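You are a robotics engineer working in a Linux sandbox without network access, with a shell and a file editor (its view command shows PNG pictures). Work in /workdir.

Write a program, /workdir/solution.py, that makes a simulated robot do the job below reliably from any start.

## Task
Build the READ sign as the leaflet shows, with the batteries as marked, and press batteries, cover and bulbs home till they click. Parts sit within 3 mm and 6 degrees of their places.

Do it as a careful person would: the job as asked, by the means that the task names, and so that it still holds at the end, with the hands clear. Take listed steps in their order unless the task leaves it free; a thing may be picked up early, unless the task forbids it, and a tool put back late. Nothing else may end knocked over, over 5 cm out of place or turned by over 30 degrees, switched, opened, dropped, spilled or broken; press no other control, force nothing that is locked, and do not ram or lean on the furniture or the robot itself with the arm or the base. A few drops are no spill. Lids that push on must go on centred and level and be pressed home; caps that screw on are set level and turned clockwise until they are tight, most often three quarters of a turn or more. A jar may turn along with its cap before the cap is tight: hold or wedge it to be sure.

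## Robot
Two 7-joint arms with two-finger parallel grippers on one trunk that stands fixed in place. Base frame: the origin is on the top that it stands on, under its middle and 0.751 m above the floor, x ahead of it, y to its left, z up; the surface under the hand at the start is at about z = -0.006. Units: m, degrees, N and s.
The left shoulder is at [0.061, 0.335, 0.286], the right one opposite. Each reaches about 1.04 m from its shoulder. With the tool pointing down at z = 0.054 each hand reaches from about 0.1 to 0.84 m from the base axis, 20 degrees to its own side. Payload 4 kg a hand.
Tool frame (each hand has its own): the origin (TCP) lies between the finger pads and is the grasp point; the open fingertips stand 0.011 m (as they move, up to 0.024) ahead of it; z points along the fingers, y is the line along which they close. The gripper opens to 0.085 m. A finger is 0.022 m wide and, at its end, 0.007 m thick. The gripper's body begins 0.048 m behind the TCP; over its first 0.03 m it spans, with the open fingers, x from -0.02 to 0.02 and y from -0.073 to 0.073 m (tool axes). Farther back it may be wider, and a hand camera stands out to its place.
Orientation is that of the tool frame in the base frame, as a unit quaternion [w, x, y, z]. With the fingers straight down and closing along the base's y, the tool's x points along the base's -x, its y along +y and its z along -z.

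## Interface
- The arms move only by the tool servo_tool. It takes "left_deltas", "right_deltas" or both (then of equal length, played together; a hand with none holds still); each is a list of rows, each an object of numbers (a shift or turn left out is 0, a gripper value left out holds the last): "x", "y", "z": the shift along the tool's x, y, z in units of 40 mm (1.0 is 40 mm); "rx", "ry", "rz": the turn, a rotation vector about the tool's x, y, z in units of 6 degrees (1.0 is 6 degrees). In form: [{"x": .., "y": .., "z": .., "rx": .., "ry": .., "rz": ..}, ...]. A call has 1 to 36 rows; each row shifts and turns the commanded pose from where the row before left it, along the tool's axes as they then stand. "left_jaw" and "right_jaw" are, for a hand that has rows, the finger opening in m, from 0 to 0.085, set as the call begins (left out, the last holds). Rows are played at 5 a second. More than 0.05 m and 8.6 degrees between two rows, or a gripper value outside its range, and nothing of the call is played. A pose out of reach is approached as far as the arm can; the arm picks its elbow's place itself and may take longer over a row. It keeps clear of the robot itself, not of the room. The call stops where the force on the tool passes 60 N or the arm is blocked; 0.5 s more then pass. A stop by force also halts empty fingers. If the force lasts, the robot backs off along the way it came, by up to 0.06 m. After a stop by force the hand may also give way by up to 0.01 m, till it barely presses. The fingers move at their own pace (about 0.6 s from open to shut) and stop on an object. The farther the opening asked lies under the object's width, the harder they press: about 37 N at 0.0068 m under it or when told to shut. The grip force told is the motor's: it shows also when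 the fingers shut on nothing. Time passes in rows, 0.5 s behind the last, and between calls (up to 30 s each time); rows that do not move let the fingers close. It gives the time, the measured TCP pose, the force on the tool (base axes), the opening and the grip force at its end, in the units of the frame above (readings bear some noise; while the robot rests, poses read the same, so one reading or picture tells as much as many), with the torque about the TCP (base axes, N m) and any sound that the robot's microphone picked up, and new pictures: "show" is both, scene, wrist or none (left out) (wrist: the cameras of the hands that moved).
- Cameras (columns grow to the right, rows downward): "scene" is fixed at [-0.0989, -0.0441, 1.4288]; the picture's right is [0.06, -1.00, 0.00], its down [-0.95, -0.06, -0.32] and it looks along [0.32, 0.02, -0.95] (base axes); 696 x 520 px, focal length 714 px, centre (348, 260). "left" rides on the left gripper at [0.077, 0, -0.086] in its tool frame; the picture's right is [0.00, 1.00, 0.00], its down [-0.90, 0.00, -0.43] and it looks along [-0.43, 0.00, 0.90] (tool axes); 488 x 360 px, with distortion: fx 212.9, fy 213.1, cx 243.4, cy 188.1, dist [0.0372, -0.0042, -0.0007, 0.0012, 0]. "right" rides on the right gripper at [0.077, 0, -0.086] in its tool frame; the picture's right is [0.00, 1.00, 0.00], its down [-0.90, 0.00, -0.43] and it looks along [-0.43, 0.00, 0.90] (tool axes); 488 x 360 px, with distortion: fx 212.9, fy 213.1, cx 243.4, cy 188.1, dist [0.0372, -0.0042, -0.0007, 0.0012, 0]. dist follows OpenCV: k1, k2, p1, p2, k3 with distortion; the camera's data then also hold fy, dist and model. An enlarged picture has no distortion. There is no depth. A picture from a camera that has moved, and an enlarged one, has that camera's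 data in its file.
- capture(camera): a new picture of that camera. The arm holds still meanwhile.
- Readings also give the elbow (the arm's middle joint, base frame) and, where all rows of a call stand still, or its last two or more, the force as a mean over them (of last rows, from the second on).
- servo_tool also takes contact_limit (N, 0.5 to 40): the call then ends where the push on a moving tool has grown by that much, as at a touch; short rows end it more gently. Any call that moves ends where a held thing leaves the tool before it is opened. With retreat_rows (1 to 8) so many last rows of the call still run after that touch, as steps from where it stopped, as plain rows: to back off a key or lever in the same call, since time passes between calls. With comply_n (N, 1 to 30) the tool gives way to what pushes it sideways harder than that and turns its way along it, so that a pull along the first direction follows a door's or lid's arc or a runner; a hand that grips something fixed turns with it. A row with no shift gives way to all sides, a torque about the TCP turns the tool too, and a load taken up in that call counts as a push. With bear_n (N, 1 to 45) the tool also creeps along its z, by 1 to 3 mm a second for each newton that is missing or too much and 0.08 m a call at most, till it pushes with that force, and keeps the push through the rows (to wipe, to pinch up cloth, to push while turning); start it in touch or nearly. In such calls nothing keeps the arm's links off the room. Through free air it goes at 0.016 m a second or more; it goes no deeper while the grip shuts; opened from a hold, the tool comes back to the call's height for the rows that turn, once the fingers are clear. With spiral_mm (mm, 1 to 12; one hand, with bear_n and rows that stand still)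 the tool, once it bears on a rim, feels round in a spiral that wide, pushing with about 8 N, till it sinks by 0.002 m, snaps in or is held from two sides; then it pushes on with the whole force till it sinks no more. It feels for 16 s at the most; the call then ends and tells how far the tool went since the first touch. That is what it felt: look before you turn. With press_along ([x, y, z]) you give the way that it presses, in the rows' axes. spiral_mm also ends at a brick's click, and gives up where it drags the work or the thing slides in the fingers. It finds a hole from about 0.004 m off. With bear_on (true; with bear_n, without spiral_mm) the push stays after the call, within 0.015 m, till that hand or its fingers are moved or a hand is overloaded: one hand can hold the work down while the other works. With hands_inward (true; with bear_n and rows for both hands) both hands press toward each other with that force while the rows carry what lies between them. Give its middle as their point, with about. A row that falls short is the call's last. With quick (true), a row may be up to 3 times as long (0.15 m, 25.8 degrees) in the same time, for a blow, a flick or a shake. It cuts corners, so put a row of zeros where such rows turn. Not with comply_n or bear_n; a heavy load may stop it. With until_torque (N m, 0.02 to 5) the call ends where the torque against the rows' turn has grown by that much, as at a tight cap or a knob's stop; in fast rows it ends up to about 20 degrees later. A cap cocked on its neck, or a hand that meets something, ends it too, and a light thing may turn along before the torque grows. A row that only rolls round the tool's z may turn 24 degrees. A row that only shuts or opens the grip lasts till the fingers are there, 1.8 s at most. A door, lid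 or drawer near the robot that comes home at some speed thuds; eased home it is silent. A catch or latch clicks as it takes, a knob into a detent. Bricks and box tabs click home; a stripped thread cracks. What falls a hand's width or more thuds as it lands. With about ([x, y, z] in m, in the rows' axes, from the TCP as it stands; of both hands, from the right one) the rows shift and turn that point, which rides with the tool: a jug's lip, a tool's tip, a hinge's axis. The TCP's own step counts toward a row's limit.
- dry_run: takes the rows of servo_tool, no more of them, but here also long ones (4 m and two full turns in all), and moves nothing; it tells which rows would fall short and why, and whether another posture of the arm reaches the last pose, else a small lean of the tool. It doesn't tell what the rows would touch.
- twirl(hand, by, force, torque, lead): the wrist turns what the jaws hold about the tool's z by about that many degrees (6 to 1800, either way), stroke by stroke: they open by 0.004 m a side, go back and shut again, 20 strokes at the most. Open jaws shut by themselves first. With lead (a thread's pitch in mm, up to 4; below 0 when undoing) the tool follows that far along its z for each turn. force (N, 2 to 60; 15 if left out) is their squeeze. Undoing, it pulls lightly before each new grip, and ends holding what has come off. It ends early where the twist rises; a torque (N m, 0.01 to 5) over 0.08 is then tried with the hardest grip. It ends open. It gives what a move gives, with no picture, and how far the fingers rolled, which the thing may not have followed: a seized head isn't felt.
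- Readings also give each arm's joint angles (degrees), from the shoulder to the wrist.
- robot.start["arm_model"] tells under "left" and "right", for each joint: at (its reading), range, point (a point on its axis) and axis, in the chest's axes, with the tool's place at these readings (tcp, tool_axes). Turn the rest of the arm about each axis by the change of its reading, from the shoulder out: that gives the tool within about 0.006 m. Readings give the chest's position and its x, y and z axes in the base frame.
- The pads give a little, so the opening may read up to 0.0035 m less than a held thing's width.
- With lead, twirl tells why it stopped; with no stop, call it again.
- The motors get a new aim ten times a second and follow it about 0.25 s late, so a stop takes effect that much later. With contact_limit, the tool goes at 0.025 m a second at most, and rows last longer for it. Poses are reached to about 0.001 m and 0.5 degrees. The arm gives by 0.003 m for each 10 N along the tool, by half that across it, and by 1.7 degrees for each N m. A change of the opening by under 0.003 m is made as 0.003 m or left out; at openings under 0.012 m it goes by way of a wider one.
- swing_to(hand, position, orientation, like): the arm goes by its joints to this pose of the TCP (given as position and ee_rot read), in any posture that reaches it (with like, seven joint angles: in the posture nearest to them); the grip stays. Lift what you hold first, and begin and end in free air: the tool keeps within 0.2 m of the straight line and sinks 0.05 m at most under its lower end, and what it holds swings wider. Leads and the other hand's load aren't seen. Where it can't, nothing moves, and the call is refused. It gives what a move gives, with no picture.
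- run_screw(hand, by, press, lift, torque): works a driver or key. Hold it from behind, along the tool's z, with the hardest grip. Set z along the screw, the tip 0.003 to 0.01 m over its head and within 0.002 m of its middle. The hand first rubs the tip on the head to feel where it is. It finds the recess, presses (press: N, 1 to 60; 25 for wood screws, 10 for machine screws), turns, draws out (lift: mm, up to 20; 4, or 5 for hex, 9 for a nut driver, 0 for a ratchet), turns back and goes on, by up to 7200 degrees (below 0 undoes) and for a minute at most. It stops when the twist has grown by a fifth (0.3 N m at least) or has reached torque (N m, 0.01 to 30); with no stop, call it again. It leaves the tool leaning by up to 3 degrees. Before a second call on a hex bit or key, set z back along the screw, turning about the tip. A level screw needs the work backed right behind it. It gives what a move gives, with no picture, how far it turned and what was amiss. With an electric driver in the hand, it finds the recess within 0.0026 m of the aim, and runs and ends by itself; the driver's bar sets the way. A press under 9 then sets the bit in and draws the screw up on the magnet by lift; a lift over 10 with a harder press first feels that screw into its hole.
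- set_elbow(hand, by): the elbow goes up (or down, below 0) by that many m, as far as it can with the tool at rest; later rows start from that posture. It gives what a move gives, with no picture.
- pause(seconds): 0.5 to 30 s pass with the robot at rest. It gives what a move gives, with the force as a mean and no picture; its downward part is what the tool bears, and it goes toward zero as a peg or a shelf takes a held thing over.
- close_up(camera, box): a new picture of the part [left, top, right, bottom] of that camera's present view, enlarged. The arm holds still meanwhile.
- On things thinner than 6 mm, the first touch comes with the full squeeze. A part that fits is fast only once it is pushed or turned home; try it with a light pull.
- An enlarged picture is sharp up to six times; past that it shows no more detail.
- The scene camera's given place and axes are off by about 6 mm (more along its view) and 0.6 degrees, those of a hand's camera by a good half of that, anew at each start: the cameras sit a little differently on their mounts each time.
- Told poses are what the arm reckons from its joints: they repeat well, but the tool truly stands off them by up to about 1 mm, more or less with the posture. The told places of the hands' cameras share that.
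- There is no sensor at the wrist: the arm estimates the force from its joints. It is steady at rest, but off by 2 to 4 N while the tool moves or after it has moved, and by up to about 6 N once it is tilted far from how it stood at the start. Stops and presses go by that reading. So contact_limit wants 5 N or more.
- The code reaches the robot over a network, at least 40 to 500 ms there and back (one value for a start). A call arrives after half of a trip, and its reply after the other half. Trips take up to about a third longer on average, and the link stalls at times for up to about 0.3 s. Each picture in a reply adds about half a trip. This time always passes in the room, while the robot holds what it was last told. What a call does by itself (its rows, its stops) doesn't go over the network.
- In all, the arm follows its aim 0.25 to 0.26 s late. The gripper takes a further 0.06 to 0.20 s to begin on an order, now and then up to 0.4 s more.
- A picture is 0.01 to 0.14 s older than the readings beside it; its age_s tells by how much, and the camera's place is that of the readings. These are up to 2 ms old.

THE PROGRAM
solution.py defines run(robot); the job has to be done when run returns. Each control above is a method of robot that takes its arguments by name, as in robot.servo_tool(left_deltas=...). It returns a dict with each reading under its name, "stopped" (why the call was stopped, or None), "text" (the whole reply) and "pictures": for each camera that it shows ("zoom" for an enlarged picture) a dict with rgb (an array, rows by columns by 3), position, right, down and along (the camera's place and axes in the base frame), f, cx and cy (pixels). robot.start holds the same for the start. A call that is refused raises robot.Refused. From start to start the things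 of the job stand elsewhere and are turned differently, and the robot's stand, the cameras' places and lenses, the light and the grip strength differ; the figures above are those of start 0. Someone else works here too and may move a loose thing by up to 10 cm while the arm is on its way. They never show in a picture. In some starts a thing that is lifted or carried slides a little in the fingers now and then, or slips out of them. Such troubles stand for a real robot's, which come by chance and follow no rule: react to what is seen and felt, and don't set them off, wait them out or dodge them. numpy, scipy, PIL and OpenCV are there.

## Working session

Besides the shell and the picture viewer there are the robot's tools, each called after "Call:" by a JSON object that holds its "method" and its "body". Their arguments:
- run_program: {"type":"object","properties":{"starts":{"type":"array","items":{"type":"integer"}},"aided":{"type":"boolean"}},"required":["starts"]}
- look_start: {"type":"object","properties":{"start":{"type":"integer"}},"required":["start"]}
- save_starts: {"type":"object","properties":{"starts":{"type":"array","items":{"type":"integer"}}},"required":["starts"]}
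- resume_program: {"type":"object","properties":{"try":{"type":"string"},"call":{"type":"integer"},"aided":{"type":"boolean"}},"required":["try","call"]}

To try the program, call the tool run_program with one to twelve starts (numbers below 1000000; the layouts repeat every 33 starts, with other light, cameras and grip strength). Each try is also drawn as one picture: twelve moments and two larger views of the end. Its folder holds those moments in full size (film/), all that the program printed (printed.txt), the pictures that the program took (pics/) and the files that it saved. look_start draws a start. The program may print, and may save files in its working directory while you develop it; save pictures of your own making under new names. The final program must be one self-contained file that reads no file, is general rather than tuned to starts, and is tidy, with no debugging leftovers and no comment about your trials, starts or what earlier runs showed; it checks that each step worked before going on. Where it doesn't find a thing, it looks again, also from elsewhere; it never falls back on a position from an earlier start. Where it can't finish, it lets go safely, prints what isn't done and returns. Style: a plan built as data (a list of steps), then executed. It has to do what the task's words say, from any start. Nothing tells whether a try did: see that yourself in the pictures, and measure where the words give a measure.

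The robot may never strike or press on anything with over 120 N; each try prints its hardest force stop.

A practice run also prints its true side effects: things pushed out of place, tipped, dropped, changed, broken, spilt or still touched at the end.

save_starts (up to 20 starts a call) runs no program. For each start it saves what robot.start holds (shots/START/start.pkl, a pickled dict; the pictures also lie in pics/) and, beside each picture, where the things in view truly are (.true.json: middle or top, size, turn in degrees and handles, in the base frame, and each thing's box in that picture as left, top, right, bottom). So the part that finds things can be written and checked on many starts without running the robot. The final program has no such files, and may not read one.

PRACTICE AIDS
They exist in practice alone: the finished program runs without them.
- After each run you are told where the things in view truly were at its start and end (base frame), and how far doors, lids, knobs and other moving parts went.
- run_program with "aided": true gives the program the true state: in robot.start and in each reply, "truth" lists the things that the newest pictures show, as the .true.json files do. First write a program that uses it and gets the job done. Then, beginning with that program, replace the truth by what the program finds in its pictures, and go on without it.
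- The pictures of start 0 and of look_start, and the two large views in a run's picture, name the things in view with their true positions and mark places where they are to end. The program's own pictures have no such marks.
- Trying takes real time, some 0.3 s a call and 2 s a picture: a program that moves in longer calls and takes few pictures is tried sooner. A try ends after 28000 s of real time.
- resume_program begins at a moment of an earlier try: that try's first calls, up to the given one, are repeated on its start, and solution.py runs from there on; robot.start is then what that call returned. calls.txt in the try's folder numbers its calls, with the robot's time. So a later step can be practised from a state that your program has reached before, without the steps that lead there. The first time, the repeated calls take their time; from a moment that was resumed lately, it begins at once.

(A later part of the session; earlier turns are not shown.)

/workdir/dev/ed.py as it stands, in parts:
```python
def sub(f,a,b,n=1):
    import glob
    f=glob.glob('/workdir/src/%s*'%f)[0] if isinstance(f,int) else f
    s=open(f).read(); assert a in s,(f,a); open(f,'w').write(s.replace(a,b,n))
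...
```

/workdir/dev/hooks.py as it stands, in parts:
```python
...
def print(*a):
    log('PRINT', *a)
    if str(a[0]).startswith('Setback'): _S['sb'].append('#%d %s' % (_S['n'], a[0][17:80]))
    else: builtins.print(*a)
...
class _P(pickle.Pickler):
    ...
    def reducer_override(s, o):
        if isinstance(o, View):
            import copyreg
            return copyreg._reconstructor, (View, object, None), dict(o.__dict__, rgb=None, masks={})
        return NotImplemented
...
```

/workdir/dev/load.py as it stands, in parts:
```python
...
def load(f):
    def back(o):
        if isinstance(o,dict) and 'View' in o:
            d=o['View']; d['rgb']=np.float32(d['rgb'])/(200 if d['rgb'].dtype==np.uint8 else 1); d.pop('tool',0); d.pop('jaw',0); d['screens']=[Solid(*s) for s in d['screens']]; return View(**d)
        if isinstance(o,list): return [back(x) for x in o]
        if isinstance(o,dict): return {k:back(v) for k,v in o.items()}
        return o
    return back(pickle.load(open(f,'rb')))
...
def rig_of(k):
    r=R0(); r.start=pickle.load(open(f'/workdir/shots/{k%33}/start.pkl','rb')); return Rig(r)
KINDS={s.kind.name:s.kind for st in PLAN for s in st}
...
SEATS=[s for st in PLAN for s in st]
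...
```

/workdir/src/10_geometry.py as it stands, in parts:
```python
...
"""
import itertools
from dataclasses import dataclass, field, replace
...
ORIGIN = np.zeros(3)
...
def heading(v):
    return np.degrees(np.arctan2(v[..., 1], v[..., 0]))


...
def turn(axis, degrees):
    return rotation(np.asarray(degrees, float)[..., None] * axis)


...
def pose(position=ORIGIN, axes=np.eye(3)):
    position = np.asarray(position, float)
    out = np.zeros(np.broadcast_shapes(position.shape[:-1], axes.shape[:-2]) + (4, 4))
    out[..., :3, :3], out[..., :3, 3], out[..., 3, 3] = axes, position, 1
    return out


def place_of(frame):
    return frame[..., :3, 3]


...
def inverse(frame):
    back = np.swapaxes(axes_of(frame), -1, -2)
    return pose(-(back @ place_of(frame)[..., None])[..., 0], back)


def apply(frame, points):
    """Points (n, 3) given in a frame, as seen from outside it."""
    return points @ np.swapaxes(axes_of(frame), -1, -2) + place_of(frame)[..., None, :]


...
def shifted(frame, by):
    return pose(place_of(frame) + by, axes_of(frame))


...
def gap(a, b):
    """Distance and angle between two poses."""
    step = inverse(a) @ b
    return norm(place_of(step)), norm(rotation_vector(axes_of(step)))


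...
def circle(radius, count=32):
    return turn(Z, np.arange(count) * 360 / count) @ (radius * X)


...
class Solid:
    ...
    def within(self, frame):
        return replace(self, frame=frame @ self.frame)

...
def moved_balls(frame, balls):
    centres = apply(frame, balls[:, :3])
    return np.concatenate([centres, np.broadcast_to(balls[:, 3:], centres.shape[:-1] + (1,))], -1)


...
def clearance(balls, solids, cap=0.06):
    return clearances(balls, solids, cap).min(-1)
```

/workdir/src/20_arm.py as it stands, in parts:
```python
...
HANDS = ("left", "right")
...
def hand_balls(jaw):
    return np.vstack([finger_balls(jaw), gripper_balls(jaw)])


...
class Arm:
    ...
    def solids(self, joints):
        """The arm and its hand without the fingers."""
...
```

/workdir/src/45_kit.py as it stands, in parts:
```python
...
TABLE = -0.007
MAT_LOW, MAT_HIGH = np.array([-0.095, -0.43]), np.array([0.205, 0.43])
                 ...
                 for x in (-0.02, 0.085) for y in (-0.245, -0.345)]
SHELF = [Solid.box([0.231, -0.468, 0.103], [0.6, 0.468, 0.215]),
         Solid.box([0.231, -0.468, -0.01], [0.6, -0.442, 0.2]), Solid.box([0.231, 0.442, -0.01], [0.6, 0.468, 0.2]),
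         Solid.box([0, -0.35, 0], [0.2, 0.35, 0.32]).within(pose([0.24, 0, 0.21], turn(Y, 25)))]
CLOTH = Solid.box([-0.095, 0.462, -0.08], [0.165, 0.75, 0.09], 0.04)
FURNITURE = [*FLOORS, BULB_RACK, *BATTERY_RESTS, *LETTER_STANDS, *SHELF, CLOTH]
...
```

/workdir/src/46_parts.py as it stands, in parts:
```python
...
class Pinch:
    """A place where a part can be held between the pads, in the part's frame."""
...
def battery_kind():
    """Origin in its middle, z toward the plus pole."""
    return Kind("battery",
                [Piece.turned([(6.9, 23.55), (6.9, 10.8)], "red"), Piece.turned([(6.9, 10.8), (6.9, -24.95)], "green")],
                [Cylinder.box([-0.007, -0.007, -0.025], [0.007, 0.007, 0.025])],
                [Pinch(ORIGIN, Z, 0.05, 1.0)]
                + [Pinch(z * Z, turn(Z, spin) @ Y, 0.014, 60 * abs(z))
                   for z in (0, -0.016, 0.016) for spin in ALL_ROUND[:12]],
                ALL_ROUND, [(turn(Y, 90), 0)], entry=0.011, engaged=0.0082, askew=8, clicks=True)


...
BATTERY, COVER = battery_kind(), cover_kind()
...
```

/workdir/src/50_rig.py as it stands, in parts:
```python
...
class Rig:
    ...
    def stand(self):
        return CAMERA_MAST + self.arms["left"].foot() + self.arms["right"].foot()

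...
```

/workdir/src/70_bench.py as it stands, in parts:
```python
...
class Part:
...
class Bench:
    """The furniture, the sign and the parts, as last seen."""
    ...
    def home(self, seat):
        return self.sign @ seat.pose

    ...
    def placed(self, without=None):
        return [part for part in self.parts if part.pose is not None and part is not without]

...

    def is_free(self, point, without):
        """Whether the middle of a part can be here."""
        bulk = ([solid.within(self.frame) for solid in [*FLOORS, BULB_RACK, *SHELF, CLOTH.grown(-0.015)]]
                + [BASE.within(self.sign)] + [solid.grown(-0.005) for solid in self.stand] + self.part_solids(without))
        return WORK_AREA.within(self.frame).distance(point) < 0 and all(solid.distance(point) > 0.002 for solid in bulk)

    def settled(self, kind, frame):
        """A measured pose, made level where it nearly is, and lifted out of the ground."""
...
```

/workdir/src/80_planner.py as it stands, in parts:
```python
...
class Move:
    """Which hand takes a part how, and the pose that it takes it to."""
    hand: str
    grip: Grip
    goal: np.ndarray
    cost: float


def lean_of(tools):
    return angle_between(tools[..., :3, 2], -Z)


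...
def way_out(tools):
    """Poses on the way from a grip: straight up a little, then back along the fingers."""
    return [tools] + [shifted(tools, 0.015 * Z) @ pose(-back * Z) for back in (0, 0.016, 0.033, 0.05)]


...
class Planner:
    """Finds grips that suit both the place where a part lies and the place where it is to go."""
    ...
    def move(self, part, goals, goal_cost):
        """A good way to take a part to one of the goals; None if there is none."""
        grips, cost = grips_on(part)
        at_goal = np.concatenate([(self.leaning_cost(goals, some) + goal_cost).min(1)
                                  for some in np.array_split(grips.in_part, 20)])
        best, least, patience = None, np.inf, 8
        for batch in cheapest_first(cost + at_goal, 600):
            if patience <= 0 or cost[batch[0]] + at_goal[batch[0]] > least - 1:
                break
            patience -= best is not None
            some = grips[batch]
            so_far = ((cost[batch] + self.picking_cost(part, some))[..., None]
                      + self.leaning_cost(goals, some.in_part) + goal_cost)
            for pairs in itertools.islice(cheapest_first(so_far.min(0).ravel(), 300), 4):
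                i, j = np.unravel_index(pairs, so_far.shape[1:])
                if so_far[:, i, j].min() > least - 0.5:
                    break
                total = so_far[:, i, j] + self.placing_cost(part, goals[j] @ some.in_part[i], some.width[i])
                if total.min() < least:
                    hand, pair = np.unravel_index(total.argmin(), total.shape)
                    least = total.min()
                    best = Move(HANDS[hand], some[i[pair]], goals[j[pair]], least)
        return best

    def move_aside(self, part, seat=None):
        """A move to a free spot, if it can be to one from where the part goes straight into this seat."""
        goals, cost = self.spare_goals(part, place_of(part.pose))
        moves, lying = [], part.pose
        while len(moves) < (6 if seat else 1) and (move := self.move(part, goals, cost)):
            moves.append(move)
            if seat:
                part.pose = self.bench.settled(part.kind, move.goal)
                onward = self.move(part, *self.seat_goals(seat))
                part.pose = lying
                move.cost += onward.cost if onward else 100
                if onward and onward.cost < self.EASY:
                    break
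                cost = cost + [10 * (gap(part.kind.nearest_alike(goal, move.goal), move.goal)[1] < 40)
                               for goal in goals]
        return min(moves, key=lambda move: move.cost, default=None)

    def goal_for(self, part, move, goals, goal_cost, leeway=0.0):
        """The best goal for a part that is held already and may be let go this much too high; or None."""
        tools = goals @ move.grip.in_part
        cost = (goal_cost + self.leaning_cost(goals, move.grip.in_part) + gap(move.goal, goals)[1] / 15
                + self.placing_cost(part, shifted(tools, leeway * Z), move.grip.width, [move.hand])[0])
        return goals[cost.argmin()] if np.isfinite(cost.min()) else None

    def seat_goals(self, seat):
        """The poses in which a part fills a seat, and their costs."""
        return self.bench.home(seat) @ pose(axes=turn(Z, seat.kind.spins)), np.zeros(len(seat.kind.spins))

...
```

View /tmp/a.png

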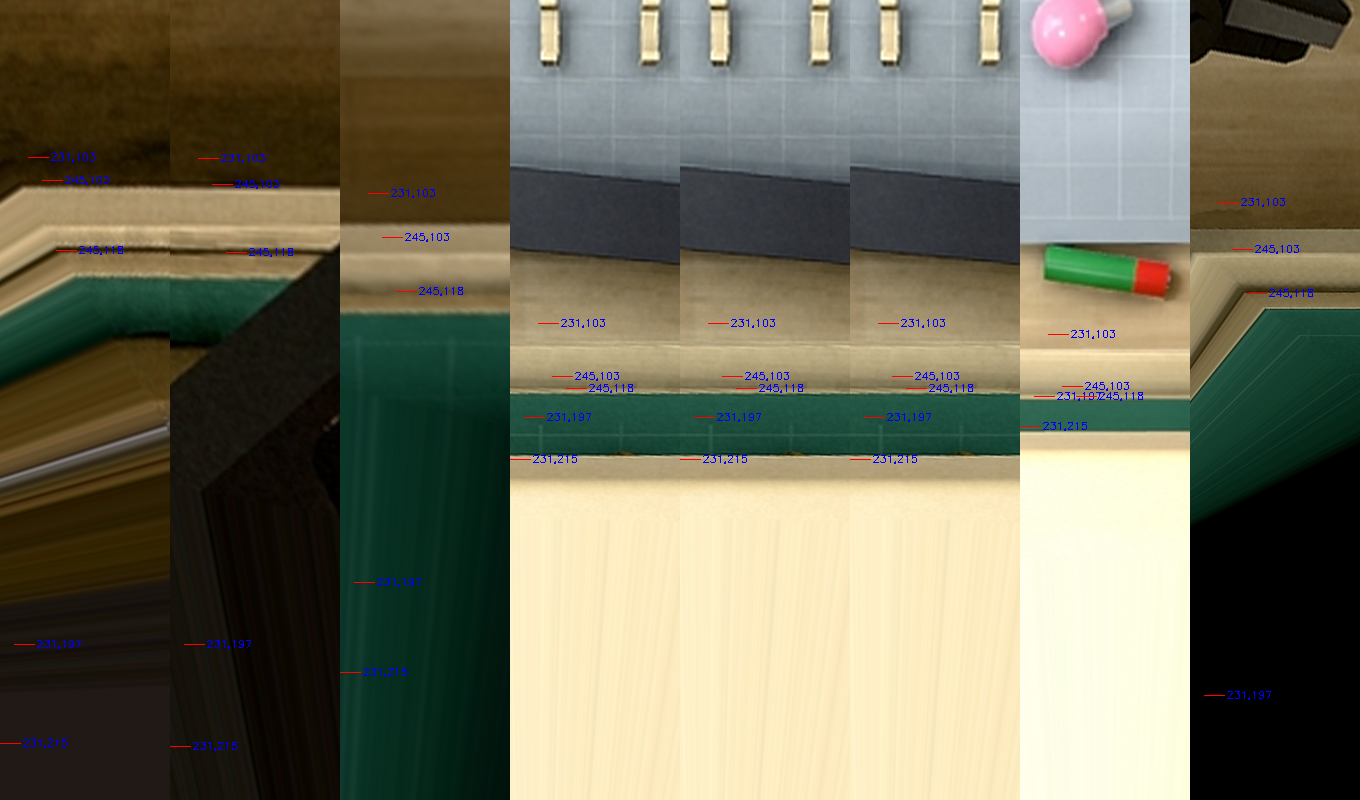

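```bash
cd /workdir && python3 - <<'E'
exec(open('dev/ed.py').read())
sub(45,"[0.231, -0.468, 0.103]","[0.235, -0.468, 0.107]")
sub(45,"[-0.095, 0.462, -0.08], [0.165, 0.75, 0.09]","[-0.09, 0.476, -0.08], [0.16, 0.75, 0.09]")
sub(46,"""                [Pinch(ORIGIN, Z, 0.05, 1.0)]
""","""                [Pinch(ORIGIN, Z, 0.05, 1.0)] + [Pinch(spot, Z, 0.05, 7.0) for spot in circle(0.004, 8)]
""")
E
cat > dev/lay.py <<'E'
exec(open('/workdir/dev/load.py').read())
FR=pickle.load(open('/workdir/dev/frames.pkl','rb'))
NAMES={'rechargeable battery':'battery','battery cover':'cover','pink letter':'letter R','yellow letter':'letter E','teal letter':'letter A','purple letter':'letter D'}
def dense(kind):
    return np.vstack([np.vstack([p.points,(p.points+np.roll(p.points,len(p.points)//2,0))/2]) for p in kind.pieces]+[kind.balls[:,:3]])
def depth(b,p):
    P=apply(p.pose,dense(p.kind)); return clearance(np.c_[P,0*P[:,0]],b.solids(p)+b.stand,0.01)
def layout(k,rng,jit=0):
    rig=rig_of(k); F=FR[k%33]; F=F if np.shape(F)==(4,4) else pose(F[0],turn(Z,F[1])); b=Bench(F,rig.stand()); b.parts=[]
    for t in A[k%33]:
        kind=KINDS.get(NAMES.get(t['name'],t['name']))
        if not kind: continue
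        p=Part(kind); b.parts.append(p); best=None
        for i in range(60):
            j=jit*(i<50)*kind.clicks
            c=np.array(t['centre'])+rng.normal(0,1,3)*[j,j,0]; yaw=t['yaw']+rng.normal()*j*1500
            if kind is BATTERY: T=pose(c,turn(Z,yaw)@turn(Y,90))
            elif kind is COVER: T=pose(c,turn(Z,yaw-90)@turn(Y,t['tilt'] if t['tilt']>45 else 0))
            elif 'bulb' in kind.name: T=pose(c,turn(Z,rng.uniform(0,360))@turn(Y,t['tilt'] if not j else 75))@pose(.007*Z)
            else: T=pose(c,turn(Z,yaw)@turn(X,90))
            if j:
                P=apply(inverse(F)@T,dense(kind)); T=shifted(T,-(P[:,2]-np.where(np.all((P[:,:2]>MAT_LOW)&(P[:,:2]<MAT_HIGH),1),0,TABLE)).min()*Z)
            p.pose=b.settled(kind,T); d=depth(b,p)
            if best is None or d>best[0]: best=(d,p.pose)
            if d>-0.0008 or not j and 'bulb' not in kind.name: break
        p.pose=best[1]
    return rig,b
def show(m): return '%s%d/%d c%.0f'%(m.hand[0],lean_of(m.grip.tool),lean_of(m.goal@m.grip.in_part),m.cost)
def where(b,p): T=inverse(b.frame)@p.pose; return '%s@%s h%d'%(p.kind.name,np.int32(place_of(T)*1e3),heading(T[:3,1 if p.kind is COVER else 2]))
if __name__=='__main__':
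  jit=float(sys.argv[1])
  for k in eval(sys.argv[2]):
    rig,b=layout(k,np.random.default_rng(k),jit); pl=Planner(rig,b); out=[]; t0=time.time()
    for seat in SEATS:
        ps=[p for p in b.parts if p.kind is seat.kind and not p.seat]
        if not ps: continue
        p=min(ps,key=lambda p:gap(p.pose,b.home(seat))[0]); txt=where(b,p); hard=False
        for i in range(5):
            q,m,direct=pl.next_move(p,seat)
            if m is None: txt+=' NONE'; hard=True; break
            txt+=' %s%s'%('' if direct else 'stage:' if q is p else 'OTHER '+where(b,q),show(m)); hard|=m.cost>22 or q is not p or i>1
            if direct: break
            q.pose=b.settled(q.kind,m.goal)
        else: txt+=' LOOP'
        if hard: out.append(txt)
        p.seat=seat; p.pose=b.home(seat)
    print(k,'%.0fs'%(time.time()-t0),' | '.join(out),flush=True)
E
python3 - <<'E'
import pickle
F=pickle.load(open('/workdir/dev/frames.pkl','rb')); print(F[8])
A=pickle.load(open('/workdir/dev/allt.pkl','rb'))
print([(k,t['tilt']) for k in range(33) for t in A[k] if t['name']=='battery cover' and t['tilt']>0])
print(sorted({(t['yaw']-[u for u in A[k] if u['name']=='pink letter'][0]['yaw'],t['tilt']) for k in range(33) for t in A[k] if t['name'].endswith(' letter')}))
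E
cat dev/ed.py
```

```text
[ 0.26890343  0.00814648  0.003      -0.27251024]
[(12, 14), (15, 13), (30, 20)]
[(0.0, 0)]
def sub(f,a,b,n=1):
    import glob
    f=glob.glob('/workdir/src/%s*'%f)[0] if isinstance(f,int) else f
    s=open(f).read(); assert a in s,(f,a); open(f,'w').write(s.replace(a,b,n))
def between(f,a,b,new):
    import glob
    f=glob.glob('/workdir/src/%s*'%f)[0]
    s=open(f).read(); i=s.index(a); j=s.index(b,i+1) if b else len(s); open(f,'w').write(s[:i]+new+s[j:])
```

```bash
cd /workdir && python3 - <<'E'
exec(open('dev/ed.py').read())
sub(80,'''    """Which hand takes a part how, and the pose that it takes it to."""
    hand: str
    grip: Grip
    goal: np.ndarray
    cost: float
''','''    """Which hand takes a part how, and the pose that it takes it to."""
    part: Part
    hand: str
    grip: Grip
    goal: np.ndarray
    cost: float
    seat: Seat = None  # None where the part is only laid down
''')
sub(80,"Move(HANDS[hand],","Move(part, HANDS[hand],")
sub(80,'''    def move_aside(self, part, seat=None):''','''    def move_into(self, part, seat):
        move = self.move(part, *self.seat_goals(seat))
        return move and replace(move, seat=seat)

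    def move_aside(self, part, seat=None):''')
sub(80,"onward = self.move(part, *self.seat_goals(seat))","onward = self.move_into(part, seat)")
sub(80,'''    def goal_for(self''','''    def obstacles(self, part, seat):
        """The loose parts that stand in the way of taking this one or of putting it into its seat."""
        tidied = copy.copy(self.bench)
        tidied.parts = [other for other in self.bench.parts if other is part or not other.is_loose]
        planner = Planner(self.rig, tidied)
        move = planner.move_into(part, seat) or planner.move_aside(part)
        if move is None:
            return []
        tools = np.array([*way_out(move.grip.tool), move.goal @ move.grip.in_part])
        swept = np.vstack([*moved_balls(tools, hand_balls(move.grip.opening)),
                           *moved_balls(tools @ inverse(move.grip.in_part), part.kind.balls)])
        return self.bench.loose_near(swept, 0.003, part)

    def goal_for(self''')
sub(70,'''    def is_free(self''','''    def loose_near(self, balls, distance, without):
        """The loose parts within a distance of these balls."""
        return [part for part in self.placed(without) if part.is_loose
                and clearance(balls, [solid.within(part.pose) for solid in part.kind.solids]) < distance]

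    def is_free(self''')
sub(10,"import itertools","import copy\nimport itertools")
sub('dev/lay.py',"F=F if np.shape(F)==(4,4) else pose(F[0],turn(Z,F[1]))","F=pose(F[:3],turn(Z,F[3]))")
sub('dev/lay.py',"q,m,direct=pl.next_move(p,seat)","m=pl.move_into(p,seat) or pl.move_aside(p,seat) or next(filter(None,map(pl.move_aside,pl.obstacles(p,seat))),None); q,direct=m and m.part,m and m.seat")
E
sed -n 1,30p src/10_geometry.py; sed -n '/^class Solid/,$p' src/10_geometry.py; export OMP_NUM_THREADS=1; (timeout 550 python3 dev/lay.py 0 "range(0,33,2)" > /tmp/l0.txt 2>&1 &  timeout 550 python3 dev/lay.py 0 "range(1,33,2)" > /tmp/l1.txt 2>&1; wait); sort -n /tmp/l0.txt /tmp/l1.txt
```

```text
"""Builds the READ sign: batteries, cover, letters and bulbs, in the leaflet's order.

Lengths are in m, angles in degrees, forces in N. A pose is a 4 x 4 matrix; most
functions also take stacks of poses.
"""
import copy
import itertools
from dataclasses import dataclass, field, replace

import cv2
import numpy as np
from scipy import ndimage
from scipy.optimize import least_squares
from scipy.sparse.csgraph import dijkstra
from scipy.spatial.transform import Rotation

# ---------------------------------------------------------------- geometry

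X, Y, Z = np.eye(3)
ORIGIN = np.zeros(3)
DOWN = np.diag([1.0, -1.0, -1.0])  # fingers down, hand camera toward +x


def norm(v):
    return np.linalg.norm(v, axis=-1)


def unit(v):
    return v / np.maximum(norm(v), 1e-12)[..., None]

class Solid:
    """A box with rounded edges; a flat one is a capsule or a ball."""
    frame: np.ndarray
    half: np.ndarray
    radius: float = 0.0

    @classmethod
    def box(cls, low, high, radius=0.0):
        low, high = np.array(low, float), np.array(high, float)
        return cls(pose((low + high) / 2), (high - low) / 2 - radius, radius)

    @classmethod
    def rod(cls, a, b, radius):
        a, b = np.array(a, float), np.array(b, float)
        return cls(pose((a + b) / 2, shortest_turn(Z, b - a)), Z * norm(b - a) / 2, radius)

    def within(self, frame):
        return replace(self, frame=frame @ self.frame)

    def grown(self, by):
        return replace(self, radius=self.radius + by)

    def beyond_faces(self, local):
        return np.abs(local) - self.half

    def distance(self, points):
        out = self.beyond_faces((points - place_of(self.frame)) @ axes_of(self.frame))
        return norm(np.maximum(out, 0)) + np.minimum(out.max(-1), 0) - self.radius


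class Cylinder(Solid):
    """The cylinder along z that fills the box."""

    def beyond_faces(self, local):
        return np.stack([norm(local[..., :2]), np.abs(local[..., 2])], -1) - self.half[1:]


def balls_in(low, high, radius):
    """Rows of (x, y, z, radius) that fill a box."""
    spans = []
    for a, b in zip(np.minimum(low, high) + radius, np.maximum(low, high) - radius):
        count = int(np.ceil((b - a) / (1.7 * radius) - 1e-6)) + 1
        spans.append(np.linspace(a, b, count) if count > 1 else [(a + b) / 2])
    return combinations(*spans, [radius]).T


def moved_balls(frame, balls):
    centres = apply(frame, balls[:, :3])
    return np.concatenate([centres, np.broadcast_to(balls[:, 3:], centres.shape[:-1] + (1,))], -1)


def clearances(balls, solids, cap=0.06):
    """How far each ball is from the nearest solid, up to cap."""
    flat = balls.reshape(-1, 4)
    room = np.full(len(flat), cap)
    columns = np.ascontiguousarray(flat.T)
    low = (columns[:3] - columns[3]).min(1, initial=np.inf)
    high = (columns[:3] + columns[3]).max(1, initial=-np.inf)
    for solid in solids:
        reach = np.abs(axes_of(solid.frame)) @ solid.half + solid.radius + cap
        if np.any((place_of(solid.frame) - reach > high) | (place_of(solid.frame) + reach < low)):
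            continue
        near = np.ones(len(flat), bool)
        for column, middle, span in zip(columns, place_of(solid.frame), reach):
            near &= np.abs(column - middle) < span + columns[3]
        close = flat[near]
        room[near] = np.minimum(room[near], solid.distance(close[:, :3]) - close[:, 3])
    return room.reshape(balls.shape[:-1])


def clearance(balls, solids, cap=0.06):
    return clearances(balls, solids, cap).min(-1)


0 19s battery@[  42 -207    7] h66 stage:r19/19 c23 l0/0 c7
1 7s 
2 8s 
3 33s purple bulb@[-48 416  12] h-172 NONE
4 40s 
5 10s 
6 15s cover@[ 199 -171   10] h87 r50/50 c26 | pink bulb@[139 296  12] h162 l14/81 c22 | yellow bulb@[ 17 417  12] h-3 stage:l34/44 c28 l40/37 c10
7 28s yellow bulb@[111 302  12] h-173 stage:l18/10 c23 r39/35 c8
8 27s purple bulb@[-22 417  12] h-168 NONE
9 9s 
10 14s 
11 25s 
12 30s yellow bulb@[-74 395  12] h-99 stage:l27/33 c26 l50/24 c6
13 7s 
14 33s yellow bulb@[-139  441    5] h77 stage:r19/9 c24 l59/14 c8
15 19s 
16 44s teal bulb@[-18 417  12] h154 stage:r20/20 c24 l19/55 c10
17 24s 
18 37s 
19 27s yellow bulb@[ 42 417  12] h-177 NONE
20 26s 
21 19s 
22 12s 
23 9s 
24 25s cover@[103 -74  10] h86 NONE | yellow bulb@[-106  397    5] h70 stage:r20/20 c22 r50/25 c9
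25 20s cover@[203  47  10] h95 l59/59 c24
26 32s 
27 31s 
28 14s 
29 29s pink bulb@[ 79 382  12] h-101 stage:l19/19 c25 r29/45 c10
30 14s cover@[214 -73   8] h90 r59/59 c31
31 20s 
32 25s 
```

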